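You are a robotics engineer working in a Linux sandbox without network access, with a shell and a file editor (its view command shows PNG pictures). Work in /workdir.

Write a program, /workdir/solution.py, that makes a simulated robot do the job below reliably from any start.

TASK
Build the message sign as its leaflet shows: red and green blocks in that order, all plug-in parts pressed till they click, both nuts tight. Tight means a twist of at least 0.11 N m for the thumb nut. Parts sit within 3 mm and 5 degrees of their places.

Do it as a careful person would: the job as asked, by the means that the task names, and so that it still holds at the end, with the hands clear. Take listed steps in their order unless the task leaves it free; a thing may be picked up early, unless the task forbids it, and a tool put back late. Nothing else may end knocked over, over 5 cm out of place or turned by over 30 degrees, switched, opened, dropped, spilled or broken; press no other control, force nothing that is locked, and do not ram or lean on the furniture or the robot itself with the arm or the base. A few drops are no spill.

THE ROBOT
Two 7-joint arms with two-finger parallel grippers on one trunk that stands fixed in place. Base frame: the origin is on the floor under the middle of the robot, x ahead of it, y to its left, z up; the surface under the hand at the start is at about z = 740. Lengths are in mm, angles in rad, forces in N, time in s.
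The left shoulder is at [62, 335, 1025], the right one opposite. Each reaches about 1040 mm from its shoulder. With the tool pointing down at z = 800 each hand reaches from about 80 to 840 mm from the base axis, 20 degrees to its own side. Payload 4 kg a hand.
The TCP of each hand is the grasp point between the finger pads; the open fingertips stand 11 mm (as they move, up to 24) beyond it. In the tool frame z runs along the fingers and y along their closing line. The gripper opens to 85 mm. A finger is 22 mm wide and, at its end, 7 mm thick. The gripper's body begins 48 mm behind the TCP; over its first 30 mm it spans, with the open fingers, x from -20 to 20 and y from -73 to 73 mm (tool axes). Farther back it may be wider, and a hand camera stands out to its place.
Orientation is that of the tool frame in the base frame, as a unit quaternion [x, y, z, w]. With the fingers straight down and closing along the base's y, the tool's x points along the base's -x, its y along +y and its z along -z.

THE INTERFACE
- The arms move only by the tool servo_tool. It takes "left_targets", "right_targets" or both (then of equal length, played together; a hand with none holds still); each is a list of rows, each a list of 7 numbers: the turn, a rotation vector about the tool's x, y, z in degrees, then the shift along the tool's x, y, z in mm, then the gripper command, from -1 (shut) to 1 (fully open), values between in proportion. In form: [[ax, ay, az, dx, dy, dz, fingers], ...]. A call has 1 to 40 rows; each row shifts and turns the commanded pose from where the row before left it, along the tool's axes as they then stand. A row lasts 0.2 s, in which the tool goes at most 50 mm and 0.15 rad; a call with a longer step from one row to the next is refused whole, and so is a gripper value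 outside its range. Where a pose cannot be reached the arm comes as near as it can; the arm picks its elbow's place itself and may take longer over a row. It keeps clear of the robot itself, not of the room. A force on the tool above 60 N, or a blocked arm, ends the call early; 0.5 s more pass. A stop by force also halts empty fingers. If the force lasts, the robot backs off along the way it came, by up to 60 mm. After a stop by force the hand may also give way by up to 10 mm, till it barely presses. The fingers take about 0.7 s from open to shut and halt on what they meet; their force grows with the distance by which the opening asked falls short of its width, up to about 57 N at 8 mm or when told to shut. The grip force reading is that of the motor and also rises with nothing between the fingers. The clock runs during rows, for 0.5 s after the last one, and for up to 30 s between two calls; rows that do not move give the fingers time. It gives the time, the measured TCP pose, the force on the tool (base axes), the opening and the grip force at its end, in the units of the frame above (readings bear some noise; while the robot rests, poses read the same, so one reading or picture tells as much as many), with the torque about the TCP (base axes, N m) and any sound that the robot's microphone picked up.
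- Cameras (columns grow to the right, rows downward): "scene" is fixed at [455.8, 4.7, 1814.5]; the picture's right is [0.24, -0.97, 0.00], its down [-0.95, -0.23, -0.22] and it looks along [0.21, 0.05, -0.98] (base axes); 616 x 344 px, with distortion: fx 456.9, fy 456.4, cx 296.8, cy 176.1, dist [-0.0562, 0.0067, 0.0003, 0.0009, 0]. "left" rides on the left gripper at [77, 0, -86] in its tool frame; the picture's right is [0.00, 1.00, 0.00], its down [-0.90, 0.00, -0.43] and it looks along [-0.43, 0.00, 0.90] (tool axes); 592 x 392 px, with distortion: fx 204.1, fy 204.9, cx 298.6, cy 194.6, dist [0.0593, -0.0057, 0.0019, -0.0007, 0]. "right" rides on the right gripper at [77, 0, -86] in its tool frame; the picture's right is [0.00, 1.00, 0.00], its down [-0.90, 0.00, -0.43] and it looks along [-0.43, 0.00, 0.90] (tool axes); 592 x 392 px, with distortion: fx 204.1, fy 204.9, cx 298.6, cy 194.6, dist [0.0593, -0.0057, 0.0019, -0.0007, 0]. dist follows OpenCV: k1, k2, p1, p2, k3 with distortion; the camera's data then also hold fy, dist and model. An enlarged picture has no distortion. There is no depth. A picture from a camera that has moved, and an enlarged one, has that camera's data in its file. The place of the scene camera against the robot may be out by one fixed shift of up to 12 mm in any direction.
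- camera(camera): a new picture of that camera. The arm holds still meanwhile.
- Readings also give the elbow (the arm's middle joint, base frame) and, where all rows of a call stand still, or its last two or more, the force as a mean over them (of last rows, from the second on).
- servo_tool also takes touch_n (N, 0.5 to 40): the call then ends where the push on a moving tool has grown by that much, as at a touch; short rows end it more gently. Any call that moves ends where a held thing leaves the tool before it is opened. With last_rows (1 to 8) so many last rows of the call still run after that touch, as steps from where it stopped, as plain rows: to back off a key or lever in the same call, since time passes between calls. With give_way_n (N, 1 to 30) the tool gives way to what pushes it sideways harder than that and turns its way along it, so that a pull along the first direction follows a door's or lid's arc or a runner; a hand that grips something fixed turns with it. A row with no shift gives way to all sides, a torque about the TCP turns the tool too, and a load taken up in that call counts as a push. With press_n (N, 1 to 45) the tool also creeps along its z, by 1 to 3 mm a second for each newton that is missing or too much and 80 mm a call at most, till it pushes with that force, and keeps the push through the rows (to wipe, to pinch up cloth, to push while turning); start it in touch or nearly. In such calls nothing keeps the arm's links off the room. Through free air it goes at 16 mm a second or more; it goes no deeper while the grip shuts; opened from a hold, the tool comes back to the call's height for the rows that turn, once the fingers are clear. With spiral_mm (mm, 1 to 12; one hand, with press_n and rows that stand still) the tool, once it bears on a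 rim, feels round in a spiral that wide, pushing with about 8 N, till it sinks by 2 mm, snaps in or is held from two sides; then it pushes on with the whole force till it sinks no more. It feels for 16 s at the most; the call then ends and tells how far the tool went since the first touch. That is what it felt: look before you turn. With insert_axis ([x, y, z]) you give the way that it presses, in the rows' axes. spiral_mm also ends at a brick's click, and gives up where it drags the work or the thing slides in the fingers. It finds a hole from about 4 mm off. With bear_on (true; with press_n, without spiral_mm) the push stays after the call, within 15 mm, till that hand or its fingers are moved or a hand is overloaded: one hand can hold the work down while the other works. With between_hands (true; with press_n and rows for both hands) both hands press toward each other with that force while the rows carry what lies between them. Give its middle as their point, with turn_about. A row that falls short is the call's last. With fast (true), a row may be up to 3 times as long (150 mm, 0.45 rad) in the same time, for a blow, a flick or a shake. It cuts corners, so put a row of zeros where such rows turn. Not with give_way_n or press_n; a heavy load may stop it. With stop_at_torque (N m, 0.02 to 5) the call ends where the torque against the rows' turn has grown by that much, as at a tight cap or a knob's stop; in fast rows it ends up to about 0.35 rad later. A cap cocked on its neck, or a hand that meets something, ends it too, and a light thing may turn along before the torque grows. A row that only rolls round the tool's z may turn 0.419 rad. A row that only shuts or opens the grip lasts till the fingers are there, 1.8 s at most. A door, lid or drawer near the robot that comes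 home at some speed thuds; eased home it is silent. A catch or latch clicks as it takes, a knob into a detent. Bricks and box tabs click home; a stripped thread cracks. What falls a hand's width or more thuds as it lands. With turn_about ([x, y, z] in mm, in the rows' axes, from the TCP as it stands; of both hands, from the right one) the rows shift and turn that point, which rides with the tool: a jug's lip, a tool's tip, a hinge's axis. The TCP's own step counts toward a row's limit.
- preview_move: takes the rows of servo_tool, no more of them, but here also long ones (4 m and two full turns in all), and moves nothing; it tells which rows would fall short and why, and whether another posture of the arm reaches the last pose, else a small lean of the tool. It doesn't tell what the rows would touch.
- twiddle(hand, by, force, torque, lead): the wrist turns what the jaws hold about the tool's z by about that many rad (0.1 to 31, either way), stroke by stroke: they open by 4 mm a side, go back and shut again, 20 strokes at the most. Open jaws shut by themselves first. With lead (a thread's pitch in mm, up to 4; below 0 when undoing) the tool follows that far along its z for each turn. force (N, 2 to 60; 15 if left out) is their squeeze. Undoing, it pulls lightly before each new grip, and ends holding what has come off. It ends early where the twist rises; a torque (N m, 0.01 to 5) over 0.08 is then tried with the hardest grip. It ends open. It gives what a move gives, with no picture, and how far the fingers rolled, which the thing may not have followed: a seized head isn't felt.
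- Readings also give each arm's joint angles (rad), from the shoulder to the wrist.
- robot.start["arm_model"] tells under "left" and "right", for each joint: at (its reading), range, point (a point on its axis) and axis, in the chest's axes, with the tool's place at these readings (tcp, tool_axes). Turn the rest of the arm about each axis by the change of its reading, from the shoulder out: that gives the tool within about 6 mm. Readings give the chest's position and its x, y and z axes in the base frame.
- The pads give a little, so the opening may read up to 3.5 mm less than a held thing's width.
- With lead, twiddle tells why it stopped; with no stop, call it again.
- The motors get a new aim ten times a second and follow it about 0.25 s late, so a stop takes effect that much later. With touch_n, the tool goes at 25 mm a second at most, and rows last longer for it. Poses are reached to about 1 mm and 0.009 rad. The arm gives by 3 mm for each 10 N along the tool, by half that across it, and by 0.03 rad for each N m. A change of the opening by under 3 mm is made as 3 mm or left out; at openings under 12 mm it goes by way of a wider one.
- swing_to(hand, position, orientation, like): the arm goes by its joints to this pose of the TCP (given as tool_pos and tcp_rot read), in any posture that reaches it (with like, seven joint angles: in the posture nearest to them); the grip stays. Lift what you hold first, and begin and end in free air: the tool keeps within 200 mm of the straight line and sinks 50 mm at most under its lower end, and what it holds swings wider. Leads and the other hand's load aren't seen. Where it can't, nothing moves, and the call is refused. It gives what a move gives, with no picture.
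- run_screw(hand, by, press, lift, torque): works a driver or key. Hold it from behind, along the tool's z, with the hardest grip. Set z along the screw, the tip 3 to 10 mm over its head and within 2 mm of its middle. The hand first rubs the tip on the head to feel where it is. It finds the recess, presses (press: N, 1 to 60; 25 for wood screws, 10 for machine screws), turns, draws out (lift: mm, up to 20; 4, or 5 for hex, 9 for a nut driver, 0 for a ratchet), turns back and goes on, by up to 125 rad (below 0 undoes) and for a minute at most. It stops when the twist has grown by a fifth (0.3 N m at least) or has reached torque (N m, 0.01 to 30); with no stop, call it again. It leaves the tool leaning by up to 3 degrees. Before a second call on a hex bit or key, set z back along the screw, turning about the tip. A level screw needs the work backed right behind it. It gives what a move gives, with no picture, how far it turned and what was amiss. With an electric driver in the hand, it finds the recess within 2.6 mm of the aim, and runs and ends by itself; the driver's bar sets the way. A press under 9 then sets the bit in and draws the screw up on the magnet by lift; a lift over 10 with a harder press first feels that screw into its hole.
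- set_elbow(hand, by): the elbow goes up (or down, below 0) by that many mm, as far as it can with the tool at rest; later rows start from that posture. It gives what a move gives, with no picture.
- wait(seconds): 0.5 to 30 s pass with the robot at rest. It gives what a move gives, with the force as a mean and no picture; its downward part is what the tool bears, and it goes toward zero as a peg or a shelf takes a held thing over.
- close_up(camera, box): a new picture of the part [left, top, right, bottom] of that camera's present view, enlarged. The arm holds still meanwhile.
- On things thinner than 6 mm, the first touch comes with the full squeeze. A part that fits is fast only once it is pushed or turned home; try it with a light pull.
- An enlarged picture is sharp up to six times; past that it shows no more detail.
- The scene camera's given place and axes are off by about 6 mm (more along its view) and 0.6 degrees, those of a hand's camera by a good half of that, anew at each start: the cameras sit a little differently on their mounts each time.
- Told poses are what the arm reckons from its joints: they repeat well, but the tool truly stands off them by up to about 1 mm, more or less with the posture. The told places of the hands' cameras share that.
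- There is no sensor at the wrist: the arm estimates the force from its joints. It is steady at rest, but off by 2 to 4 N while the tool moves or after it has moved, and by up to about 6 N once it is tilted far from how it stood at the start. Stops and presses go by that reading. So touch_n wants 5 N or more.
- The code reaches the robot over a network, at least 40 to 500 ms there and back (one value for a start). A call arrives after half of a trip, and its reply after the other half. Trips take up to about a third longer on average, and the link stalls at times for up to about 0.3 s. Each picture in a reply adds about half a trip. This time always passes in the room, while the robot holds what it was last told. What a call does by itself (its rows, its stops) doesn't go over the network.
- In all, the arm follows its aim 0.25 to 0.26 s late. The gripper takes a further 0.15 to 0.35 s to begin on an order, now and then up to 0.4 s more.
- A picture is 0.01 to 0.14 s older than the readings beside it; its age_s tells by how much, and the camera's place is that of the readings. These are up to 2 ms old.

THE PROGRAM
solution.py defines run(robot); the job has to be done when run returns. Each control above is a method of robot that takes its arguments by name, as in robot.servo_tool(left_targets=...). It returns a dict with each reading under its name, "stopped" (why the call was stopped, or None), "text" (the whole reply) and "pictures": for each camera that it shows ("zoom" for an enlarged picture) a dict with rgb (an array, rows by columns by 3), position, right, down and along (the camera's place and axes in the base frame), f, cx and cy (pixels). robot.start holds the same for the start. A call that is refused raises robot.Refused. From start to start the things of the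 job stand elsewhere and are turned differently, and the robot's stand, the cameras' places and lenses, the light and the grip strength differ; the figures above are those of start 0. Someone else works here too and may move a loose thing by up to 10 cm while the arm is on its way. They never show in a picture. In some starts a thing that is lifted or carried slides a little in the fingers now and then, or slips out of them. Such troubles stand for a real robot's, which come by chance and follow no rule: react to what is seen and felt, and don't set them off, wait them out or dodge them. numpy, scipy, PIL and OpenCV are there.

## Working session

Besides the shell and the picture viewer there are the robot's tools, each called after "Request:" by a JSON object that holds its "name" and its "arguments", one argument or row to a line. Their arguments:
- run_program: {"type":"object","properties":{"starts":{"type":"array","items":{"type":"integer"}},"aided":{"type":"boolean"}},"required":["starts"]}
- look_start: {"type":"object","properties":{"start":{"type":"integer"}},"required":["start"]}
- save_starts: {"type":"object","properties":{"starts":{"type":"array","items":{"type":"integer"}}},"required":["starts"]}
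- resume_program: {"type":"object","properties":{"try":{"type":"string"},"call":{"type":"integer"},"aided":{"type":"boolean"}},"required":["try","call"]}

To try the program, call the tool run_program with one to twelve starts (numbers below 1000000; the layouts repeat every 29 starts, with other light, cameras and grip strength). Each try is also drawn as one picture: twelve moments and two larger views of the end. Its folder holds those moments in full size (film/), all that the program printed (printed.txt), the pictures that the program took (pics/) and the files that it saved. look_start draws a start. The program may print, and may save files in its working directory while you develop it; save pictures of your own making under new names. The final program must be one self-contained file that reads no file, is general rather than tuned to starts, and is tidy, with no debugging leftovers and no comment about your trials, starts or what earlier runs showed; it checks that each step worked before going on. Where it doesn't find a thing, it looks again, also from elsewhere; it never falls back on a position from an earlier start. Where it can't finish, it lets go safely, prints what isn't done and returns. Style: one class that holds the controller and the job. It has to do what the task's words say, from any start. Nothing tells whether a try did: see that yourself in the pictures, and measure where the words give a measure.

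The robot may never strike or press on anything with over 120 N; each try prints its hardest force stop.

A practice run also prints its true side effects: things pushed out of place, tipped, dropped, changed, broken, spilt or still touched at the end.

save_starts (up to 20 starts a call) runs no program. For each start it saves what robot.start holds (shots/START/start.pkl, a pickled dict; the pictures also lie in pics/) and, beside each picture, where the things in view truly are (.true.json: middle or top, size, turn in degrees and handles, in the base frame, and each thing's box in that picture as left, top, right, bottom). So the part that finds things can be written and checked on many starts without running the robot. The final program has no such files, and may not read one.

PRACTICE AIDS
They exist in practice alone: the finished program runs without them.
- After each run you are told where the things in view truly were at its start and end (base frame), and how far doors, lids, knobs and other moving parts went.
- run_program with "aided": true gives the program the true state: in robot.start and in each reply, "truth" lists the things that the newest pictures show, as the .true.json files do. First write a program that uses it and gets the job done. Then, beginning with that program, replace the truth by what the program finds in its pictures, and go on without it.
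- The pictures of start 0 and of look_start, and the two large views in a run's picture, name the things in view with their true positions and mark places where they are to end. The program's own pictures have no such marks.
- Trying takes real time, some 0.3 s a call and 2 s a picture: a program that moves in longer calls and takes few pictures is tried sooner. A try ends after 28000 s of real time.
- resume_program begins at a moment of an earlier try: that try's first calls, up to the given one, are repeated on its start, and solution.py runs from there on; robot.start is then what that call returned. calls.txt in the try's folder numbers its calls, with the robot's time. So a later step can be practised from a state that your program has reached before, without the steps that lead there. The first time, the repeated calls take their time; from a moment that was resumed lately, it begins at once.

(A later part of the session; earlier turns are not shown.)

```bash
cd /workdir && cat p1_geom.py p3_arm.py
```

```text
from collections import namedtuple
from itertools import product

import cv2
import numpy as np
from scipy.ndimage import gaussian_filter1d
from scipy.optimize import least_squares
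from scipy.spatial import cKDTree
from scipy.spatial.transform import Rotation

HANDS = ("left", "right")
DOWN = np.diag([-1.0, 1.0, -1.0])
UP = np.array([0.0, 0.0, 1.0])
TABLE = 740.0
CRUISE = 840.0
CALIBRATION = ((-90, 180, 15, 0), (-90, 300, 25, 0), (0, 300, 5, 0), (0, 180, 32, 0), (0, 200, 20, 22),
               (90, 200, 20, 22), (90, 180, 15, 0), (90, 300, 25, 0))


def turn(vector):
    return Rotation.from_rotvec(np.radians(np.asarray(vector, float))).as_matrix()


def turn_of(matrix):
    return np.degrees(Rotation.from_matrix(matrix).as_rotvec())


def frame(position, axes=np.eye(3)):
    pose = np.eye(4)
    pose[:3, :3], pose[:3, 3] = axes, position
    return pose


def level(x, y, z, yaw=0.0):
    return frame((x, y, z), turn((0, 0, yaw)))


def spin(yaw):
    return level(0, 0, 0, yaw)


def apply(pose, points):
    return np.asarray(points, float) @ pose[:3, :3].T + pose[:3, 3]


def shifted(pose, by):
    return frame(pose[:3, 3] + by, pose[:3, :3])


def distance(first, second):
    return float(np.linalg.norm(first[:3, 3] - second[:3, 3]))


def angle(first, second):
    return float(np.linalg.norm(turn_of(first[:3, :3].T @ second[:3, :3])))


def leaning(heading, by):
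    """The lean that makes the fingers point toward a heading, by so many degrees."""
    return by * np.array([np.sin(np.radians(heading)), -np.cos(np.radians(heading))])


def yaw_of(pose):
    return float(np.degrees(np.arctan2(pose[1, 0], pose[0, 0])))


def wrap(angle, period=360.0):
    return (angle + period / 2) % period - period / 2


def tool_pose(position, yaw, lean=(0.0, 0.0)):
    return frame(position, turn((lean[0], lean[1], 0)) @ turn((0, 0, yaw)) @ DOWN)


def yaw_and_lean(pose):
    back = -pose[:3, 2]
    axis = np.cross(UP, back)
    lean = axis * np.degrees(np.arctan2(np.linalg.norm(axis), back[2])) / max(np.linalg.norm(axis), 1e-12)
    return yaw_of(turn(-lean) @ pose[:3, :3] @ DOWN), lean[:2]


def lean_of(pose):
    return float(np.linalg.norm(yaw_and_lean(pose)[1]))


def tip_depth(opening):
    return -32.85 + np.sqrt(57.15 ** 2 - (opening / 2 - 6.5) ** 2)


def project(view, points):
    seen = (np.asarray(points, float) - view["pose"][:3, 3]) @ view["pose"][:3, :3]
    depth = np.maximum(seen[..., 2], 1e-3)
    x, y = seen[..., 0] / depth, seen[..., 1] / depth
    if view.get("dist") is not None:
        k1, k2, p1, p2, k3 = view["dist"]
        r2 = np.minimum(x * x + y * y, 6.0)
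        gain = 1 + r2 * (k1 + r2 * (k2 + r2 * k3))
        x, y = (x * gain + 2 * p1 * x * y + p2 * (r2 + 2 * x * x),
                y * gain + p1 * (r2 + 2 * y * y) + 2 * p2 * x * y)
    return np.stack([view["cx"] + view["f"] * x, view["cy"] + view.get("fy", view["f"]) * y], -1)


def told_pose(picture):
    u, _, v = np.linalg.svd(np.stack([picture["right"], picture["down"], picture["along"]], 1))
    return frame(picture["position"], u @ v)


def hand_boxes(opening):
    """Boxes that cover the gripper in its tool frame, each as a middle and half sizes; the camera's is last."""
    tip = tip_depth(opening)
    fingers = [box for side in (-1, 1) for box in (((0, side * (opening / 2 + 4), tip - 19), (11, 4, 19)),
                                                   ((0, side * (opening / 2 + 15), tip - 48), (14, 16, 18)))]
    return fingers + [((0, 0, -63), (20, 73, 15)), ((0, 0, -190), (45, 45, 112)), ((75, 0, -105), (25, 40, 22))]


def notes(text): return [l[:150] for l in text.split('\n') if not l.startswith(('left','right','chest','clock'))] #DBG

TOPS = {kind: tops(kind) for kind in PARTS}
SWEEP = {"plate": [((0, 0, 20), (172, 29, 20))], "rest": [((0, 0, 10), (110, 36, 10)), ((0, 0, 17), (172, 29, 3))]}
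OUTLINES = {"card": PARTS["card"], "holder": PARTS["holder"], **{kind: dict(PARTS[kind], edges=edges_in(mix, outline(0, 0, 14, 37, 37, steps=(1, 1))))
                                      for kind, mix in (("red", (1, -1, 0)), ("green", (-1, 1, -1)))}}
NAMES = {"plate": "back plate", "board": "driver board", "red": "red block", "green": "green block", "buzzer": "buzzer",
         "card": "controller card", "surround": "surround", "window": "window", "bezel": "bezel", "nut": "thumb nut",
         "holder": "buzzer holder"}
SHOWS = 0.45
PITCH, THREAD, TWIST = 0.8, 5.1, 0.18
Grasp = namedtuple("Grasp", "merit hand yaw tool width opening")


class Trouble(Exception):
    """A step did not work."""


class Thing:
    def __init__(self, kind, pose):
        self.kind, self.pose = kind, pose


class Job:
    def __init__(self, robot):
        self.robot = robot
        self.now = robot.start
        self.aim = {hand: self.measured(hand) for hand in HANDS}
        self.fingers = {hand: 1.0 for hand in HANDS}
        self.heard, self.touched = "", set()
        self.things, self.built, self.held, self.hold = [], [], {}, {}
        self.plate = self.sign = self.unknown = self.taken = self.grasp = self.borrowed = self.pulled_for = None
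        self.doubtful, self.pulled, self.surveys, self.gap = [], {}, 0, 0.0
        self.lens, self.mount, self.fix, self.shoulder, self.roll_sign = {}, {}, {}, {}, {}
        for hand in HANDS:
            picture = robot.start["pictures"][hand]
            self.lens[hand] = {key: picture.get(key) for key in ("f", "fy", "cx", "cy", "dist")}
            self.lens[hand]["size"] = picture["rgb"].shape[1::-1]
            self.mount[hand] = np.linalg.inv(self.aim[hand]) @ told_pose(picture)
            self.fix[hand] = np.eye(4)
            arm = robot.start["arm_model"][hand]
            shoulder, elbow, wrist = np.array(arm["point"])[[1, 3, 5]]
            self.shoulder[hand] = shoulder + robot.start["chest position"]
            self.roll_sign[hand] = np.sign(np.dot(arm["axis"][6], arm["tcp"] - wrist))
            self.arm_length = np.linalg.norm(elbow - shoulder) + np.linalg.norm(wrist - elbow)
            self.hand_length = np.linalg.norm(arm["tcp"] - wrist)

    def measured(self, hand):
        return frame(self.now[hand + "_tool_pos"], Rotation.from_quat(self.now[hand + "_tcp_rot"]).as_matrix())

    def to_wrist(self, hand, pose):
        return pose[:3, 3] - self.hand_length * pose[:3, 2] - self.shoulder[hand]

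    def bearing(self, hand, pose):
        x, y, _ = self.to_wrist(hand, pose)
        return np.degrees(np.arctan2(y, x))

    def winding(self, hand, pose):
        return wrap(180 + self.bearing(hand, pose) - yaw_and_lean(pose)[0])

    def slack(self, hand, pose):
        return self.arm_length - np.linalg.norm(self.to_wrist(hand, pose))

    def reaches(self, hand, pose, margin=12.0):
        return self.slack(hand, pose) >= margin and abs(self.winding(hand, pose)) <= 155

    def rows_to(self, hand, start, goal, step, roll=None):
        (yaw0, lean0), (yaw1, lean1) = yaw_and_lean(start), yaw_and_lean(goal)
        swing = wrap(yaw1 - yaw0)
        if roll is not None:
            swing += 360 * np.round((roll - swing) / 360)
        shift = goal[:3, 3] - start[:3, 3]
        count = int(max(np.linalg.norm(shift) / step, (abs(swing) + np.linalg.norm(lean1 - lean0)) / 8.0)) + 1
        rows, last = [], start
        for share in np.arange(1, count + 1) / count:
            pose = tool_pose(start[:3, 3] + share * shift, yaw0 + share * swing, lean0 + share * (lean1 - lean0))
            change = np.linalg.inv(last) @ pose
            spin, slide = np.round(turn_of(change[:3, :3]), 1), np.round(change[:3, 3], 1)
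            rows.append([*spin.tolist(), *slide.tolist(), self.fingers[hand]])
            last = last @ frame(slide, turn(spin))
        return rows, last

    def move(self, hand, *goals, step=45.0, rest=0, in_touch=False, **options):
        """Takes the tool through the goals, with the wrist rolling the way that it has room for. In touch with
        something, the arm gives and may end off its aim."""
        rows, last, still = [], self.aim[hand], [[0, 0, 0, 0, 0, 0, self.fingers[hand]]]
        wound = np.degrees(self.now[hand + "_joint angles"][6]) * self.roll_sign[hand]
        for goal in goals:
            roll = None
            if abs(wrap(yaw_and_lean(goal)[0] - yaw_and_lean(last)[0])) > 12 or distance(goal, last) > 150:
                roll = wound - self.winding(hand, goal) + self.bearing(hand, goal) - self.bearing(hand, last)
                wound = self.winding(hand, goal)
            more, last = self.rows_to(hand, last, goal, step, roll)
            rows += (still if rows else []) + more
        rows += still * rest
        start, self.heard = self.aim[hand], ""
        for first in range(0, len(rows), 40):
            self.now = self.robot.servo_tool(**{hand + "_targets": rows[first:first + 40]}, **options)
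            self.heard += self.now["text"]
            if self.now["stopped"]:
                break
        if not (options or in_touch or self.now["stopped"]) and distance(last, self.measured(hand)) > 2.5:
            self.now = self.robot.servo_tool(**{hand + "_targets": still * 5})
            self.heard += self.now["text"]
        actual, stopped = self.measured(hand), self.now["stopped"] or ""
        arrived = not stopped and (in_touch or distance(last, actual) < 4 and angle(last, actual) < 1.5)
        if in_touch or not arrived or "press_n" in options:
            self.touched.update(HANDS)
        if not arrived and not options: print('SHORT', hand, stopped, (actual-last)[:3,3], angle(last, actual), round(self.slack(hand,last)), self.now[hand+'_joint angles'], self.now[hand+'_elbow'], self.now[hand+'_ft_force'], notes(self.heard)) #DBG
        if "row's line" in stopped or "press_n" in options and "now the measured one" not in self.heard:
            way = last[:3, 3] - start[:3, 3] if stopped else last[:3, 2]
            self.aim[hand] = shifted(last, way * (way @ (actual - last)[:3, 3]) / (way @ way))
        else:
            self.aim[hand] = last if arrived else actual
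        return arrived

    def raised(self, hand, pose, height):
        """The pose lifted to a height and, where the arm is too short for that, drawn in toward the shoulder."""
        pose = shifted(pose, UP * max(0.0, height - pose[2, 3]))
        x, y, z = self.to_wrist(hand, pose)
        room = np.sqrt((self.arm_length - 6) ** 2 - z ** 2)
        return shifted(pose, np.array([x, y, 0]) * min(0.0, room / np.hypot(x, y) - 1))

    def swing(self, hand, goal, like):
        """Goes to a pose by the joints. That also renews the arm's own aim, which creeps after every touch."""
        try:
            self.now = self.robot.swing_to(hand=hand, position=goal[:3, 3].tolist(), like=list(like),
                                           orientation=Rotation.from_matrix(goal[:3, :3]).as_quat().tolist())
        except self.robot.Refused as why:
            print('refused',why) #DBG
            return
        self.aim[hand] = self.measured(hand) if self.now["stopped"] else goal

    def travel(self, hand, goal, opening=None):
        """Goes to a pose over the top of everything on the table, once the other hand is out of the way."""
        self.park(HANDS[hand == "left"])
        self.rise(hand, CRUISE)
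        if opening:
            self.fingers[hand] = opening / 42.5 - 1
        above = self.raised(hand, goal, CRUISE)
        self.move(hand, above)
        if hand in self.touched:
            self.swing(hand, above, self.now[hand + "_joint angles"])
            self.touched.remove(hand)
        if distance(self.aim[hand], goal) > 1:
            self.move(hand, goal)

    def rise(self, hand, height):
        if self.aim[hand][2, 3] < height - 5:
            self.move(hand, self.raised(hand, self.aim[hand], height))

    def park(self, hand):
        side = 1 if hand == "left" else -1
        spot = tool_pose((430, side * 520, 1000), -side * 90)
        if distance(self.aim[hand], spot) > 10:
            self.rise(hand, CRUISE + 40)
            self.move(hand, spot)
            self.swing(hand, spot, (-0.45, 0.3, 0, 1.6, 0, 1.2, -1.1))

    def settle(self, hand, goal, shift=0.6, tilt=0.35):
        """Moves exactly to a pose. The joints stick on very short ways, so a miss is mended by a new approach."""
        self.move(hand, goal, step=20)
        for side in (1, -1, 1):
            actual = self.measured(hand)
            if np.linalg.norm(actual[:2, 3] - goal[:2, 3]) < shift and angle(actual, goal) < tilt:
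                break
            print('   settle',(actual[:3,3]-goal[:3,3]).round(2),turn_of(actual[:3,:3]@goal[:3,:3].T).round(2)) #DBG
            self.move(hand, shifted(goal @ frame((0, 0, 0), turn((side, side, 2 * side))), (-6, 6 * side, 14)))
            self.move(hand, goal, step=20)

    def grip(self, hand, opening):
        self.fingers[hand] = float(np.clip(opening / 42.5 - 1, -1, 1))
        self.now = self.robot.servo_tool(**{hand + "_targets": [[0, 0, 0, 0, 0, 0, self.fingers[hand]]]})
        return self.now[hand + "_finger_gap"]

    def shoot(self, hand, points=None, box=None):
        """A picture from a hand's camera, enlarged to these points, with its true place and the hand's outline."""
        size = np.array([0, 0, *self.lens[hand]["size"]])
        box = size if box is None else np.tile(size[2:], 2) * box
        if points is not None:
            eye = self.measured(hand) @ self.mount[hand] @ self.fix[hand]
            pixels = project(dict(self.lens[hand], pose=eye), points)
            box = np.clip([*pixels.min(0), *pixels.max(0)], [0, 0, 40, 40], [*(size[2:] - 40), *size[2:]])
        picture = self.robot.close_up(camera=hand, box=[int(round(side)) for side in box])["pictures"]["zoom"]
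        told = told_pose(picture)
        tool = told @ np.linalg.inv(self.mount[hand])
        boxes = [(tool @ frame(middle), np.add(half, 1.0))
                 for middle, half in hand_boxes(np.clip(self.now[hand + "_finger_gap"], 0, 85))[:-1]]
        return dict(picture, told=told, pose=told @ self.fix[hand], tool=tool, boxes=boxes)

    def viewpoint(self, hand, point, span, yaw, tilt, lean=(0, 0)):
        """The tool's pose that has a point this far from the camera and this far off the tool's axis."""
        pose = tool_pose((0, 0, 0), yaw, lean)
        sight = pose[:3, :3] @ turn((0, -tilt, 0)) @ UP
        return shifted(pose, np.asarray(point, float) - span * sight - (pose @ self.mount[hand])[:3, 3])

    def outward(self, hand, point):
        x, y = np.asarray(point)[:2] - self.shoulder[hand][:2]
        return np.degrees(np.arctan2(y, x))
```

```bash
cd /workdir && cat p5_see.py; cat tmp/stat.py; cat rep.sh
```

```text
    def scan(self):
        """Views of the whole table from above; each scan is taken from a little elsewhere."""
        x, y = ((625, 0), (570, -60), (610, 50))[self.surveys % 3]
        self.surveys += 1
        views = []
        for hand, yaw, places in (("right", 90, (-450, -280, -110, 20)), ("left", -90, (380, 210, 40))):
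            for place in places:
                self.travel(hand, tool_pose((x, place + y, 1000), yaw, leaning(0, 8)))
                views.append(dict(self.shoot(hand, box=(0.12, 0, 0.88, 0.77)), hand=hand))
        return views

    def take_stock(self, views, wanted):
        """Lists the wanted parts that the views show, and notes what else stands on the table."""
        views = [dict(view, pose=view["told"] @ self.fix[view["hand"]]) for view in views]
        maps = table_maps(views)
        things = [thing for thing in self.things if thing in self.pulled or thing.kind == "rest" and "board" not in wanted]
        taken = footprint("plate", self.sign, 4) if self.built else np.zeros(GRID.shape[:2], bool)
        for kind in ("surround", "plate", "board", "bezel", "window"):
            pose = find_long(kind, views, taken) if kind in wanted else None
            if pose is not None:
                things.append(Thing(kind, pose))
                taken |= footprint(kind, pose, 4)
                if PARTS[kind]["lies"] and not self.nearest("rest", pose, things):
                    things.append(Thing("rest", shifted(pose, -14 * UP)))
        for kind in SMALL:
            likeness = maps[kind] * ~taken
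            for place in self.doubtful:
                likeness[np.linalg.norm(GRID[..., :2] - place, axis=2) < 25] *= 0.5
            for place, _ in zip(peaks(likeness), range(wanted.count(kind) or kind == "holder")):
                things.append(Thing(kind, level(*place, TABLE)))
                if PARTS[kind]["period"]:
                    above = min(views, key=lambda view: np.linalg.norm(view["pose"][:2, 3] - place))
                    things[-1].pose = search(OUTLINES[kind], [above], things[-1].pose, (14, 14), range(0, 180, 6), 1.0)[0]
                taken |= np.linalg.norm(GRID[..., :2] - place, axis=2) < SMALL[kind][0] + 4
        known = morph(taken, cv2.MORPH_DILATE, 11)
        for thing in things:
            known |= footprint(thing.kind, thing.pose, 14)
        self.things, self.unknown = things, unknown_things(maps, known)
        self.plate = next((thing for thing in things if thing.kind == "plate"), self.plate)
        print('stock',[(t.kind,*t.pose[:2,3].round().astype(int).tolist(),round(yaw_of(t.pose))) for t in things]) #DBG
        return maps

    @staticmethod
    def nearest(kind, pose, things):
        near = [thing for thing in things if thing.kind == kind and distance(thing.pose, pose) < 60]
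        return min(near, key=lambda thing: distance(thing.pose, pose), default=None)

    def read_leaflet(self, maps):
        """The order of the blocks, read from the leaflet that stands behind the parts."""
        back = self.unknown[self.unknown[:, 2] > TABLE + 15]
        paper = back[at_cells(maps["paper"], back) > 0.5]
        middle = np.median(paper[:, 1]) if len(paper) else 0.0
        foot = back[np.abs(back[:, 1] - middle) < 120, 0].min(initial=1000)
        for aside, span in ((-50, 340), (60, 300), (-140, 280), (0, 420)):
            hand = "left" if middle + aside > 0 else "right"
            point = np.array((foot + 40, middle + aside, TABLE + 45))
            self.travel(hand, self.viewpoint(hand, point, span, 180, 8, leaning(0, 55)))
            view = self.shoot(hand, box=(0.18, 0, 0.82, 0.62))
            order = read_strip(view, view["f"] / span)
            if order:
                return order
        raise Trouble("the leaflet could not be read")

    def is_free(self, hand, pose, cloud):
        return self.reaches(hand, pose) and clearance(cloud, pose, hand_boxes(85)) > 15

    def calibration_poses(self, hand, block):
        """Poses that show a block from all sides, leaning more where they are out of reach."""
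        top, cloud, poses = block.pose[:3, 3] + 14 * UP, self.cloud(), []
        ahead = self.outward(hand, top)
        for roll, span, tilt, lean in CALIBRATION:
            options = [self.viewpoint(hand, top, span, 180 + ahead + roll, tilt, leaning(ahead, lean + more))
                       for more in (0, 8, 16, 24)]
            poses += [pose for pose in options if self.is_free(hand, pose, cloud)][:1]
        return poses

    def calibrate(self, hand, block):
        """Finds how the camera sits on its hand from views of one block from all sides."""
        part, views, marks, guess = PARTS[block.kind], [], [], block.pose
        dots = around((0, 0, 14), 17)
        for pose in self.calibration_poses(hand, block):
            self.travel(hand, pose)
            view = self.shoot(hand, around(guess[:3, 3] + 14 * UP, 38))
            rough, _ = search(part, [view], guess, (18, 18), np.arange(0, 90, 3), 0.5)
            rough = level(*rough[:3, 3], yaw_of(guess) + wrap(yaw_of(rough) - yaw_of(guess), 90))
            pose, agree, _ = fit(part, [view], rough, (3, 3, 3, 2, 2, 3), spans=(1.0, 0.6, 0.4))
            if agree > 0.7:
                guess = guess if views else level(*pose[:2, 3], TABLE, yaw_of(pose))
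                views.append(view)
                marks.append(project(view, apply(pose, dots)))
        if len(views) < 6:
            print('calib few',len(views)) #DBG
            return False

        def misses(x):
            fix, place = frame(x[:3], turn(x[3:6])), level(x[6], x[7], TABLE, x[8])
            return np.concatenate([(project(dict(view, pose=view["told"] @ fix), apply(place, dots)) - mark).ravel()
                                   * distance(view["told"], place) / view["f"]
                                   for view, mark in zip(views, marks)] + [x[:3] / 30, x[3:6] / 4])

        best = least_squares(misses, [0] * 6 + [*guess[:2, 3], yaw_of(guess)], loss="soft_l1", f_scale=0.3)
        print('calib',hand,len(views),best.x.round(2),np.abs(best.fun).max().round(2),best.fun.std().round(2)) #DBG
        if np.percentile(np.abs(best.fun), 90) > 0.8:
            return False
        self.fix[hand] = frame(best.x[:3], turn(best.x[3:6]))
        return True

    def viewpoints(self, kind, pose):
        """Free poses from which a part shows well, each from another side. A block is seen across a corner."""
        top, cloud, options = pose[:3, 3] + PARTS[kind]["size"][2] * UP, self.cloud(), []
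        block = kind in BLOCKS
        for hand in HANDS:
            ahead = self.outward(hand, top)
            for lean, roll, tilt in product((0, 15, 30, 45), range(-120, 121, 15), (15, 34) if block else (15,)):
                tool = self.viewpoint(hand, top, 270 if is_long(kind) else 185, 180 + ahead + roll, tilt, leaning(ahead, lean))
                eye = (tool @ self.mount[hand])[:3, 3] - top
                side = np.degrees(np.arctan2(eye[1], eye[0]))
                slant = np.degrees(np.arccos(eye[2] / np.linalg.norm(eye)))
                cost = abs(slant - (36 if block else 12)) + lean / 8 + abs(roll) / 30 + distance(tool, self.aim[hand]) / 60
                if block:
                    cost += abs(wrap(side - yaw_of(pose) - 45, 90))
                if is_long(kind):
                    cost += abs(wrap(180 + ahead + roll - yaw_of(pose) - 90, 180)) / 2
                options.append((cost, side, hand, tool))
        used = []
        for _, side, hand, tool in sorted(options, key=lambda option: option[0]):
            if len(used) < 3 and all(abs(wrap(side - other)) > 50 for other in used) and self.is_free(hand, tool, cloud):
                used.append(side)
                yield hand, tool

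    def inspect(self, thing):
        """Looks closely at a part where it was last seen, and corrects its pose."""
        kind = thing.kind
        for hand, tool in self.viewpoints(kind, thing.pose):
            self.travel(hand, tool, 85)
            view = self.shoot(hand, apply(thing.pose, corners(kind, 32)))
            pose, shows = locate(kind, view, thing.pose, 24, 6 if is_long(kind) else PARTS[kind]["period"] / 2)
            if shows > SHOWS:
                thing.pose = pose
                if kind == "board" and locate(kind, view, pose @ spin(180), 3, 0)[1] > shows + 0.03:
                    thing.pose = pose @ spin(180)
                if kind not in BLOCKS:
                    return
                labelled = by_label(view, pose)
                if labelled is not None:
                    thing.pose = labelled
                    return
        self.doubtful.append(thing.pose[:2, 3])
        raise Trouble(f"the {NAMES[kind]} is not where it was seen")

    def sign_model(self):
        """The edges that the sign shows as it now stands."""
        kinds = [kind for kind, _ in self.built]
        top = next((kind for kind in ("bezel", "surround", "board") if kind in kinds), "plate")
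        part = PARTS[top]
        edges = edges_in((1, 0, -1), outline(0, 0, 24, 344, 58, 24)) if top == "surround" else part["edges"]
        edges = edges + part["seat"] * np.eye(9)[2]
        for kind, x in self.built:
            if top == "board" and not is_long(kind):
                own = PARTS[kind]["edges"][::7] + (x, 0, PARTS[kind]["seat"], *[0] * 6)
                edges = np.vstack([edges[np.abs(edges[:, 0] - x) > PARTS[kind]["size"][0] / 2], own])
        return dict(part, edges=edges, size=(*part["size"][:2], part["seat"] + part["size"][2]))

    def refit_sign(self, view):
        """Corrects the sign's pose from a view, and tells whether it was there."""
        boxes = [body(kind, shifted(self.seat(kind, x), -UP)) for kind, x in self.built if not is_long(kind)]
        guess, views = level(*self.sign[:2, 3], TABLE, yaw_of(self.sign)), [dict(view, boxes=view["boxes"] + boxes)]
        near = fit(self.sign_model(), views, guess, (2, 2, 0.3, 0.1, 0.1, 0.3))
        far = fit(self.sign_model(), views, guess, (5, 5, 0.3, 0.1, 0.1, 1), spans=(5, 2.5, 1, 0.5))
        sign, agree, left = far if far[1] > near[1] + 0.1 else near
        print('  sign',round(agree,2),sign[:3,3].round(2),round(yaw_of(sign),2),left[:3].round(2)) #DBG
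        if agree > 0.5:
            self.sign = sign
        return agree > 0.5

    def find_sign(self, hand):
        """Looks for the sign all round the place where it was."""
        kind = next((kind for kind in ("bezel", "surround") if (kind, 0) in self.built), "plate")
        outer = dict(PARTS[kind], edges=PARTS[kind]["edges"][:len(outline(0, 0, 0, 344, 58))])
        last = level(*self.sign[:2, 3], TABLE, yaw_of(self.sign))
        for aside in (0, 60, -60):
            spot = self.viewpoint(hand, last[:3, 3] + (0, aside, 0), 330, 180, 0, leaning(0, 15))
            self.travel(hand, self.raised(hand, spot, 0))
            view = self.shoot(hand, apply(last, corners("plate", 130)))
            pose, shows = locate(kind, view, shifted(last, UP * PARTS[kind]["seat"]), 115, 20, outer)
            self.sign = level(*pose[:2, 3], TABLE, yaw_of(pose))
            if shows > 0.3 and self.refit_sign(view):
                return
        self.sign = last
        raise Trouble("the sign is not where it was")

    def note_hold(self, hand):
        """Measures how a part sits in the fingers while it still lies on the table, where its height is known."""
        kind, guess = self.held[hand].kind, self.measured(hand) @ self.hold[hand]
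        view = self.shoot(hand, apply(guess, corners(kind, 12)))
        guess = view["tool"] @ self.hold[hand]
        pose, agree, _ = fit(PARTS[kind], [view], guess, (1.5, 0.5, 0.1, 0.2, 0.2, 0.5 if PARTS[kind]["period"] else 0.01))
        ch=np.linalg.inv(guess) @ pose; print('  taken',round(agree,2),ch[:3,3].round(2),turn_of(ch[:3,:3]).round(2)) #DBG
        if agree > 0.4:
            self.hold[hand] = np.linalg.inv(view["tool"]) @ pose
        self.taken = self.hold[hand]

    def sight(self, hand, x):
        """Measures in one picture how far the part has slid in the fingers and where the sign stands."""
        kind = self.held[hand].kind
        part, pose = PARTS[kind], self.measured(hand) @ self.hold[hand]
        goal = corners("plate", 8) if is_long(kind) else around((x, 0, 18), 60)
        view = self.shoot(hand, np.vstack([apply(pose, corners(kind, 12)), apply(self.sign, goal)]))
        doubt = (1, 0.5, 1, 0.5, 1, 0.4) if is_long(kind) else (0.2, 0.3, 2, 0.5, 0.7, 0.5 if part["period"] else 0.01)
        guess = view["tool"] @ self.taken
        fits = [(slid, *fit(part, [view], shifted(guess, -slid * UP), doubt)) for slid in (0, 3, 6, 9)]
        _, pose, agree, _ = max(fits, key=lambda found: found[2] - found[0] / 100)
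        ch=np.linalg.inv(guess) @ pose; print('  held',round(agree,2),ch[:3,3].round(2),turn_of(ch[:3,:3]).round(2),[round(f[2],2) for f in fits]) #DBG
        if agree < (0.75 if kind in BLOCKS else 0.4):
            raise Trouble(f"the {NAMES[kind]} has shifted in the fingers")
        self.hold[hand] = np.linalg.inv(view["tool"]) @ pose
        found = self.refit_sign(dict(view, boxes=view["boxes"] + [body(kind, pose)]))
        if found and kind == "nut":
            self.sign = shifted(self.sign, stud_offset(view, self.seat(kind, x)[:3, 3]))
        return found

    def check(self, hand, kind, x):
        """Makes sure in a picture that a part sits in its place. A long part lies level at the height of its seat
        only with both studs through it, and so it also shows where the sign now stands."""
        yaw = 180 if is_long(kind) else yaw_and_lean(self.aim[hand])[0]
        for attempt, (span, tilt) in enumerate(((170, 25), (200, 10), (150, 32))):
            if attempt and not is_long(kind):
                self.find_sign(hand)
            seat = self.seat(kind, x)
            spot = self.viewpoint(hand, seat[:3, 3], span + 80 * is_long(kind), yaw, tilt, leaning(0, 15 * is_long(kind)))
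            self.travel(hand, self.raised(hand, spot, 0), 85)
            view = self.shoot(hand, apply(seat, corners(kind, 30)))
            if attempt and is_long(kind):
                seat = locate(kind, view, seat, 14, 5)[0]
            pose, agree, _ = fit(PARTS[kind], [view], seat, (2, 2, 2, 1, 1, 2), spans=(3, 2, 1, 0.5))
            miss = np.linalg.inv(seat) @ pose
            print('  CHECK',kind,round(agree,2),miss[:3,3].round(2),turn_of(miss[:3,:3]).round(2)) #DBG
            if agree > 0.5 and np.linalg.norm(miss[:3, 3]) < 3:
                if is_long(kind):
                    self.sign = level(*pose[:2, 3], TABLE, yaw_of(pose))
                return
        raise Trouble(f"the {NAMES[kind]} does not show in its place")

import re,glob,sys,collections
L=collections.defaultdict(list)
for f in sorted(sum((glob.glob(f'runs/{p}*/log.txt') for p in sys.argv[1:]),[])):
    t=open(f).read()
    for st in t.split('== step ')[1:]:
        kind=st.split()[0]; kind='block' if kind in('red','green') else kind
        lows=re.findall(r'lower \w+ (\w+) (?:\[[^\]]*\] )?\[([^\]]*)\] (\w+) (\w+)',st)
        pr=re.findall(r'press (\w+) (\w+) ([-\d.]+)',st)
        if lows: L[kind].append((f.split('/')[1],[round(float(l[1].split()[2]),1) for l in lows],len(pr),[l[2][0] for l in lows]))
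for k,v in L.items():
    print(k,len(v),'multi',sum(len(x[1])>1 for x in v))
    if k in('block','card','buzzer'):
        b=collections.defaultdict(list)
        for r,h,n,s in v: b[round(h[-1]*2)/2].append(n)
        for h in sorted(b): print('    h',h,dict(collections.Counter(b[h])))
    print('   ',[(r[4:].replace('start',''),h) for r,h,n,s in v if len(h)>1])
    if k in('board','surround','window','bezel'): print('    last',sorted(h[-1] for r,h,n,s in v))
#!/bin/bash
# rep.sh runs/NNN : short report
for d in $1*; do echo "#### $d"; grep -E "Looking|Stopped|built|SHORT|refused|Trace|Error|calib few|drag|Blocks" $d/log.txt | cut -c1-200; done
```

```bash
cd /workdir && for d in runs/034* runs/032* runs/031*; do echo "## $d"; awk '/== step surround/{f=1} /== step window/{f=0} f' $d/log.txt | grep -E "pick|taken|held|sign|lower|CHECK" | cut -c1-150; done | head -230
```

```text
## runs/034_start60
pick surround right 9.4 0 [ 0.1 -0.5 -0.3] None
  taken 1.0 [-0.04  0.52 -0.  ] [-0.    0.04  0.1 ]
  held 1.0 [0.   0.08 0.23] [-0.    0.21 -0.05] [1.0, 0.96, 0.63, 0.39]
  sign 0.96 [644.21  -2.23 739.99] 89.61 [0.22 0.64 0.29]
lower surround right [ 0.45  1.02  0.08  1.03 -0.07  1.09 -1.96] [-0.17  0.95 16.42] True False 
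  held 1.0 [-0.01  0.1   0.22] [-0.01  0.19 -0.05] [1.0, 0.95, 0.64, 0.39]
  sign 0.94 [643.79  -2.95 739.99] 89.6 [0.21 0.6  0.28]
lower surround right [ 0.46  1.04  0.1   1.05 -0.09  1.06 -1.94] [-0.11  1.29  1.55] False False 
  CHECK surround 0.79 [0.67 1.57 0.19] [ 0.7  -0.51 -0.1 ]
## runs/034_start62
pick surround right 9.5 0 [ 0.9 -0.1 -0.4] None
  taken 0.97 [-0.66 -0.3  -0.  ] [-0.01  0.03 -0.1 ]
  held 1.0 [ 0.23 -0.11 -0.3 ] [-0.11  0.45  0.06] [1.0, 1.0, 0.77, 0.52]
  sign 0.91 [ 650.68 -107.72  740.  ] 90.15 [0.22 0.61 0.28]
lower surround right [ 0.27  1.14 -0.53  0.9   0.51  1.21  0.87] [ 0.39 -0.75 12.5 ] True False 
  held 1.0 [ 0.23 -0.09 -0.32] [-0.09  0.4   0.05] [1.0, 1.0, 0.76, 0.51]
  sign 0.86 [ 650.26 -107.48  739.99] 90.16 [0.22 0.58 0.28]
lower surround right [ 0.27  1.13 -0.51  0.9   0.48  1.2   0.88] [ 0.44 -0.6  13.45] True False 
  held 1.0 [ 0.22 -0.07 -0.34] [-0.09  0.37  0.03] [1.0, 1.0, 0.77, 0.52]
  sign 0.82 [ 650.07 -107.5   739.99] 90.17 [0.21 0.54 0.28]
lower surround right [ 0.28  1.14 -0.48  0.9   0.47  1.18  0.89] [ 0.44 -1.11  1.47] False False 
  CHECK surround 0.9 [ 0.52  0.72 -0.29] [0.88 0.16 0.12]
## runs/034_start63
pick surround right 9.6 0 [0.6 0.1 0. ] None
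  taken 1.0 [-0.18  0.52 -0.01] [-0.    0.05  0.19]
  held 1.0 [-0.05  0.25 -0.24] [ 0.02  0.39 -0.17] [1.0, 0.86, 0.67, 0.47]
  sign 0.91 [569.44  76.72 739.99] 91.87 [0.22 0.56 0.28]
lower surround right [ 0.61  1.26 -0.57  0.63  0.56  1.33  0.66] [-0.21  0.22  1.03] False False 
  CHECK surround 0.82 [ 0.26 -0.71 -1.05] [ 0.31 -0.37  0.01]
## runs/034_start64
pick surround right 9.6 0 [-0.   0.3 -0.3] None
  taken 1.0 [-0.51 -0.27 -0.  ] [-0.01  0.03 -0.14]
  held 1.0 [-0.14  0.02 -0.23] [-0.04  0.34  0.  ] [1.0, 1.0, 0.69, 0.37]
  sign 0.89 [ 535.93 -100.19  739.98] 95.01 [0.21 0.61 0.28]
lower surround right [ 0.28  0.95 -0.54  1.41  0.55  0.92  0.7 ] [ 0.93 -0.28  1.43] False False 
  CHECK surround 0.83 [ 0.07 -0.05 -0.58] [ 0.35 -0.26  0.06]
## runs/034_start67
pick surround right 9.5 0 [-0.4 -0.1 -0.4] None
  taken 0.68 [-0.    0.06 -0.01] [-0.    0.07  0.07]
  held 0.69 [ 0.02  0.14 -0.17] [-0.01  0.22 -0.01] [0.69, 0.69, 0.51, 0.26]
  sign 0.91 [ 598.25 -135.35  740.  ] 90.37 [0.21 0.59 0.29]
lower surround right [ 0.19  1.04 -0.59  1.21  0.6   1.06  0.74] [0.42 0.24 4.08] False False 
  held 0.68 [-0.    0.02 -0.05] [-0.07  0.68  0.07] [0.68, 0.53, 0.38, 0.17]
  sign 0.87 [ 598.02 -135.52  740.  ] 90.36 [0.21 0.49 0.28]
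lower surround right [ 0.18  1.04 -0.59  1.22  0.59  1.06  0.74] [ 0.23 -0.2   4.04] True False 
  held 0.62 [-0.   -0.11 -0.16] [-0.1   0.76  0.13] [0.62, 0.52, 0.36, 0.16]
  sign 0.87 [ 598.12 -135.57  740.  ] 90.34 [0.21 0.49 0.28]
lower surround right [ 0.19  1.03 -0.57  1.22  0.57  1.04  0.76] [-0.05  0.29  3.32] False False 
  CHECK surround 0.6 [-0.23  1.2   3.54] [ 0.92  1.43 -0.06]
  CHECK surround 0.57 [-0.98  0.13  4.86] [-0.54  1.13  0.19]
  sign 0.0 [ 668.49 -100.59  740.  ] 91.47 [2.  2.  0.3]
  sign 0.0 [668.06 -96.6  740.  ] 91.5 [2.  2.  0.3]
  sign 0.0 [667.68 -91.59 740.  ] 91.43 [2.  2.  0.3]
Looking again: the sign is not where it was.
## runs/034_start69
pick surround right 9.5 0 [ 0.3 -0.2  0.6] None
  taken 1.0 [ 0.03  0.31 -0.01] [0.   0.04 0.04]
  held 1.0 [-0.02  0.18  0.02] [ 0.03  0.04 -0.06] [1.0, 0.96, 0.77, 0.51]
  sign 0.92 [ 530.32 -132.19  739.99] 92.75 [0.21 0.57 0.29]
lower surround right [ 0.21  0.93 -0.58  1.48  0.6   0.92  0.65] [-0.2   0.24  7.12] True False 
  held 0.99 [ 0.95  0.15 -7.16] [ 0.08 -3.25 -0.06] [0.69, 0.78, 0.88, 0.99]
  sign 0.87 [ 530.28 -132.14  740.01] 92.73 [0.21 0.48 0.29]
lower surround right [ 0.27  0.93 -0.53  1.45  0.6   0.96  0.63] [-0.08  0.26  2.35] False False 
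  CHECK surround 0.9 [ 0.01  0.3  -0.03] [ 0.82 -0.18 -0.01]
## runs/034_start71
pick surround right 9.5 0 [-0.2  0.1  0. ] None
  taken 1.0 [ 0.4  -0.06 -0.  ] [-0.01  0.04  0.01]
  held 1.0 [ 0.02  0.08 -0.08] [-0.03  0.17 -0.04] [1.0, 0.99, 0.76, 0.59]
  sign 0.92 [515.67 -40.29 740.  ] 88.38 [0.21 0.59 0.28]
lower surround right [ 0.38  0.99 -0.58  1.3   0.57  1.02  0.5 ] [ 0.27  0.8  14.15] True False 
  held 1.0 [ 0.01  0.09 -0.08] [-0.03  0.16 -0.04] [1.0, 0.99, 0.76, 0.6]
  sign 0.94 [514.76 -40.21 740.  ] 88.41 [0.21 0.64 0.28]
lower surround right [ 0.39  0.98 -0.56  1.3   0.54  1.    0.52] [ 0.41  0.51 13.47] True False 
  held 1.0 [ 0.02  0.1  -0.08] [-0.03  0.13 -0.05] [1.0, 0.99, 0.75, 0.6]
  sign 0.93 [513.35 -40.11 739.99] 88.44 [0.26 0.54 0.29]
lower surround right [ 0.4   0.99 -0.52  1.31  0.53  0.98  0.52] [0.94 0.1  0.52] False False 
  CHECK surround 0.9 [ 0.29  0.2  -0.35] [ 1.19 -0.17  0.27]
## runs/034_start74
pick surround right 9.5 0 [ 0.3 -0.1 -0.4] None
  taken 1.0 [-0.26 -0.01 -0.01] [-0.    0.04  0.05]
  held 1.0 [-0.11  0.05 -0.35] [-0.02  0.3  -0.06] [1.0, 1.0, 0.63, 0.38]
  sign 0.83 [617.45 -90.37 739.97] 94.1 [0.21 0.52 0.27]
lower surround right [ 0.28  1.09 -0.56  1.04  0.54  1.14  0.84] [ 0.05 -0.05 13.56] True False 
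  held 1.0 [-0.11  0.05 -0.37] [-0.02  0.27 -0.06] [1.0, 1.0, 0.65, 0.38]
  sign 0.85 [617.18 -90.32 739.98] 94.11 [0.21 0.49 0.28]
lower surround right [ 0.29  1.1  -0.53  1.05  0.52  1.12  0.84] [-0.07  0.19  0.86] False False 
  CHECK surround 0.8 [-0.29  0.14 -0.78] [ 0.94 -0.31  0.15]
## runs/034_start75
pick surround right 9.6 0 [-0.1  0.3 -0.1] None
  taken 1.0 [ 0.09  0.01 -0.01] [0.   0.04 0.03]
  held 1.0 [ 0.1   0.04 -0.22] [-0.03  0.28 -0.02] [1.0, 1.0, 0.73, 0.46]
  sign 0.9 [571.38  37.11 739.98] 88.42 [0.27 0.55 0.28]
lower surround right [ 0.52  1.2  -0.56  0.8   0.55  1.25  0.61] [0.42 0.51 1.01] False False 
  CHECK surround 0.81 [ 0.32  0.22 -1.3 ] [ 1.28 -0.17  0.06]
## runs/034_start76
pick surround left 9.7 0 [-0.2  0.6 -0.4] None
pick surround left 9.4 0 [-0.4  0.5 -0.2] None
  taken 1.0 [-1.73 -0.11 -0.01] [-0.01  0.06  0.11]
  held 1.0 [ 0.27  0.02 -0.3 ] [ 0.01  0.46 -0.01] [1.0, 1.0, 0.73, 0.52]
  sign 0.99 [610.18  69.29 740.  ] 93.26 [0.22 0.69 0.29]
lower surround left [ 0.27  1.14 -0.74  0.96  0.7   1.24  0.63] [ 0.62  0.56 23.64] True False 
  held 1.0 [ 0.27  0.02 -0.31] [ 0.01  0.43 -0.02] [1.0, 1.0, 0.74, 0.54]
  sign 0.91 [609.89  69.17 740.  ] 93.27 [0.21 0.48 0.28]
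lower surround left [ 0.28  1.14 -0.69  0.97  0.66  1.21  0.64] [ 0.8   0.9  14.27] True False 
  held 1.0 [ 0.27  0.05 -0.33] [ 0.02  0.42 -0.03] [1.0, 1.0, 0.76, 0.54]
  sign 0.91 [609.37  68.82 740.  ] 93.28 [0.22 0.51 0.28]
lower surround left [ 0.29  1.13 -0.65  0.98  0.62  1.19  0.66] [ 0.85  0.56 13.86] True False 
  held 1.0 [ 0.26  0.07 -0.32] [ 0.02  0.43 -0.05] [1.0, 1.0, 0.77, 0.54]
  sign 0.89 [609.01  68.67 740.  ] 93.29 [0.22 0.48 0.28]
lower surround left [ 0.3   1.11 -0.62  0.97  0.58  1.21  0.68] [ 0.72  1.51 23.46] True False 
  held 0.98 [ 0.97  0.03 -4.94] [ 0.05 -2.51 -0.09] [0.68, 0.79, 0.98, 0.99]
  sign 0.87 [608.95  68.85 740.01] 93.29 [0.21 0.47 0.28]
lower surround left [ 0.35  1.12 -0.57  0.93  0.57  1.24  0.68] [ 0.47  0.62 21.47] True False 
  held 0.98 [ 0.97  0.04 -4.95] [ 0.05 -2.53 -0.09] [0.68, 0.79, 0.98, 0.99]
  sign 0.86 [608.78  68.39 740.01] 93.29 [0.22 0.46 0.28]
lower surround left [ 0.37  1.14 -0.52  0.92  0.55  1.23  0.69] [-0.05  0.6   2.79] False False 
  CHECK surround 0.84 [ 0.26  0.37 -1.49] [ 1.06 -0.29  0.1 ]
## runs/034_start77
pick surround right 9.6 0 [0.3 0.1 0. ] None
  taken 1.0 [ 0.21  0.23 -0.01] [ 0.    0.06 -0.12]
  held 1.0 [-0.11  0.11 -0.07] [ 0.03  0.2  -0.08] [1.0, 0.98, 0.66, 0.28]
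  sign 0.82 [573.7  -94.35 739.98] 86.41 [0.24 0.54 0.29]
lower surround right [ 0.29  1.02 -0.5   1.22  0.5   1.02  0.67] [-0.47 -0.56  0.73] False False 
  CHECK surround 0.84 [ 0.35 -0.13 -0.69] [0.67 0.25 0.24]
## runs/034_start78
pick surround right 9.5 0 [-0.1  0.  -0.3] None
  taken 1.0 [-0.75  0.32 -0.  ] [ 0.01  0.03 -0.08]
  held 1.0 [-0.17  0.11 -0.08] [ 0.01  0.06 -0.07] [1.0, 1.0, 0.71, 0.42]
  sign 0.88 [597.15 -26.93 739.97] 96.63 [0.22 0.62 0.28]
lower surround right [ 0.41  1.1  -0.53  0.95  0.5   1.2   0.82] [ 0.47 -0.55 23.93] True False 
  held 1.0 [-0.17  0.11 -0.1 ] [-0.01  0.04 -0.06] [1.0, 1.0, 0.72, 0.42]
  sign 0.83 [597.34 -26.78 739.99] 96.62 [0.21 0.47 0.28]
lower surround right [ 0.42  1.11 -0.5   0.96  0.49  1.18  0.82] [-0.44 -0.93 13.21] True False 
  held 1.0 [-0.17  0.1  -0.12] [-0.01  0.02 -0.06] [1.0, 1.0, 0.72, 0.42]
  sign 0.86 [596.99 -26.46 740.  ] 96.62 [0.21 0.46 0.28]
lower surround right [ 0.43  1.09 -0.49  0.95  0.46  1.19  0.84] [ 0.69 -0.95 24.11] True False 
  held 1.0 [-0.17  0.11 -0.13] [-0.02  0.04 -0.06] [1.0, 1.0, 0.71, 0.42]
  sign 0.81 [596.94 -26.78 739.99] 96.64 [0.22 0.47 0.28]
lower surround right [ 0.44  1.12 -0.46  0.97  0.45  1.14  0.84] [ 0.3  -0.02  1.29] False False 
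  CHECK surround 0.83 [-0.5  -0.75 -0.35] [ 0.91 -0.38  0.21]
## runs/032_start33
pick surround right 9.5 0 [ 0.2 -0.  -0.4] None
  taken 1.0 [ 0.05  0.07 -0.01] [0.01 0.06 0.12]
  held 1.0 [ 0.14  0.12 -0.35] [-0.04  0.2  -0.02] [1.0, 1.0, 0.8, 0.54]
  sign 0.95 [ 649.88 -109.4   739.99] 90.32 [0.23 0.61 0.29]
lower surround right [-0.13  0.04  0.84] False False 
  CHECK surround 0.83 [ 0.63  0.7  -0.01] [1.39 0.4  0.16]
## runs/032_start36
pick surround right 9.4 0 [-0.3  0.2 -0.2] None
  taken 1.0 [ 0.07  0.4  -0.01] [ 0.01  0.07 -0.13]
  held 1.0 [ 0.03  0.05 -0.33] [ 0.04  0.03 -0.02] [1.0, 1.0, 0.62, 0.33]
  sign 0.9 [651.83  19.69 739.99] 79.41 [0.21 0.52 0.26]
lower surround right [ 0.78 -0.    0.94] False False 
  CHECK surround 0.84 [ 0.62  0.55 -1.18] [1.5  0.36 0.02]
## runs/032_start37
pick surround right 9.5 0 [-0.   0.1  0.2] None
  taken 1.0 [ 0.3   0.17 -0.01] [0.   0.05 0.08]
  held 1.0 [0.03 0.09 0.  ] [ 0.02  0.23 -0.05] [1.0, 0.9, 0.74, 0.56]
  sign 0.85 [614.07 -93.89 739.99] 89.61 [0.22 0.61 0.28]
lower surround right [-0.53  0.49  0.67] False False 
  CHECK surround 0.86 [ 0.19  0.89 -0.2 ] [ 0.59 -0.01  0.05]
## runs/032_start43
pick surround right 9.3 0 [ 0.1  0.4 -0.4] None
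  taken 1.0 [ 0.39  0.61 -0.01] [0.   0.07 0.  ]
  held 1.0 [ 0.04 -0.02  0.19] [ 0.02  0.22 -0.03] [1.0, 0.96, 0.6, 0.38]
  sign 0.94 [644.19  20.99 739.98] 82.71 [0.21 0.58 0.28]
lower surround right [0.27 0.61 0.95] False False 
  CHECK surround 0.8 [1.64 1.31 0.02] [ 1.01  0.14 -0.16]
## runs/032_start52
pick surround right 9.5 0 [ 0.3 -0.4 -0.2] None
  taken 1.0 [-0.74  0.24 -0.01] [ 0.01  0.04 -0.11]
  held 1.0 [ 0.01  0.19 -0.38] [ 0.02  0.11 -0.09] [1.0, 1.0, 0.75, 0.55]
  sign 0.95 [ 609.99 -122.95  740.  ] 91.52 [0.2  0.62 0.28]
lower surround right [ 0.22 -0.12  1.04] False False 
  CHECK surround 0.86 [ 0.1   0.32 -0.62] [ 1.01 -0.22  0.14]
## runs/032_start53
pick surround right 9.3 0 [ 0.1 -0.4 -0.1] None
  taken 1.0 [ 0.35  0.15 -0.  ] [ 0.    0.04 -0.17]
  held 1.0 [ 0.04 -0.03  0.15] [ 0.01  0.21 -0.02] [1.0, 0.94, 0.65, 0.45]
  sign 0.89 [631.15  30.38 739.99] 93.34 [0.21 0.53 0.29]
lower surround right [ 0.17 -0.02  1.04] False False 
  CHECK surround 0.77 [-0.34  1.36  0.01] [ 0.68 -0.34  0.23]
## runs/032_start54
pick surround right 9.6 0 [-0.2 -0.  -0.1] None
  taken 1.0 [-0.78  0.42 -0.  ] [ 0.01 -0.    0.01]
  held 1.0 [-0.13  0.14 -0.09] [-0.03  0.01 -0.07] [1.0, 1.0, 0.69, 0.4]
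  sign 0.92 [662.   -51.39 739.99] 96.17 [0.2  0.53 0.29]
lower surround right [-0.3   0.18 13.81] True False 
  held 1.0 [-0.14  0.16 -0.11] [-0.04 -0.01 -0.08] [1.0, 1.0, 0.69, 0.41]
  sign 0.94 [661.78 -51.29 740.01] 96.16 [0.21 0.59 0.29]
lower surround right [-0.21 -0.23  0.19] False False 
  CHECK surround 0.8 [-0.05  0.09 -0.35] [ 0.92 -0.29  0.02]
## runs/032_start55
pick surround left 9.2 0 [-0.3  0.3 -0.8] None
  taken 1.0 [-0.41  0.51 -0.  ] [0.01 0.05 0.16]
  held 1.0 [-0.25  0.38 -0.37] [ 0.03  0.22 -0.17] [1.0, 1.0, 0.7, 0.52]
  sign 0.93 [666.03  91.35 740.  ] 83.73 [0.23 0.59 0.28]
lower surround left [-0.66  0.    0.89] False False 
  CHECK surround 0.78 [ 0.91 -0.67 -0.46] [ 0.29  0.42 -0.09]
## runs/031_start10
pick surround right 9.4 0 [ 0.4  0.2 -0.4] None
  taken 0.97 [-0.21  0.43 -0.  ] [0.02 0.03 0.19]
  held 1.0 [-0.05  0.19 -0.3 ] [ 0.09  0.34 -0.12] [1.0, 1.0, 0.78, 0.39]
  sign 0.95 [661.28 -33.97 740.01] 89.86 [0.25 0.65 0.29]
lower surround right [ 0.35  0.89 12.82] True False 
  held 1.0 [-0.05  0.19 -0.3 ] [ 0.1   0.33 -0.11] [1.0, 1.0, 0.78, 0.39]
  sign 0.91 [660.79 -34.28 740.  ] 89.84 [0.2  0.6  0.28]
lower surround right [0.25 0.71 2.06] False False 
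  CHECK surround 0.89 [ 0.61  0.96 -1.07] [ 0.89  0.14 -0.09]
## runs/031_start12
pick surround left 9.1 0 [-0.5  0.1 -0.3] None
  taken 0.96 [-1.34 -0.17 -0.01] [-0.02  0.05 -0.05]
  held 1.0 [ 0.11 -0.08 -0.33] [-0.06  0.28  0.01] [1.0, 1.0, 0.77, 0.49]
  sign 0.89 [665.63  78.32 739.98] 89.23 [0.29 0.53 0.29]
lower surround left [ 0.09 -0.54  1.17] False False 
  CHECK surround 0.79 [ 1.1   0.95 -1.1 ] [1.51 0.18 0.25]
## runs/031_start15
pick surround left 7.7 0 [ 0.1 -0.1 -0.2] None
  taken 1.0 [-0.12 -0.24 -0.01] [-0.01  0.07  0.09]
  held 1.0 [-0.08 -0.05 -0.09] [-0.05  0.16  0.01] [1.0, 0.99, 0.65, 0.33]
  sign 0.88 [681.59 -34.29 739.99] 89.61 [0.21 0.57 0.28]
lower surround left [0.97 0.27 2.04] False False 
  CHECK surround 0.84 [0.56 0.07 0.4 ] [ 0.37 -0.03  0.16]
## runs/031_start26
## runs/031_start27
pick surround left 9.1 0 [-0.  -0.1 -0.4] None
  taken 1.0 [-0.2  -0.03 -0.01] [ 0.01  0.05 -0.01]
  held 1.0 [ 0.14  0.06 -0.07] [-0.03  0.28  0.03] [1.0, 1.0, 0.8, 0.53]
  sign 0.89 [666.99  83.13 739.99] 83.85 [0.21 0.6  0.28]
```

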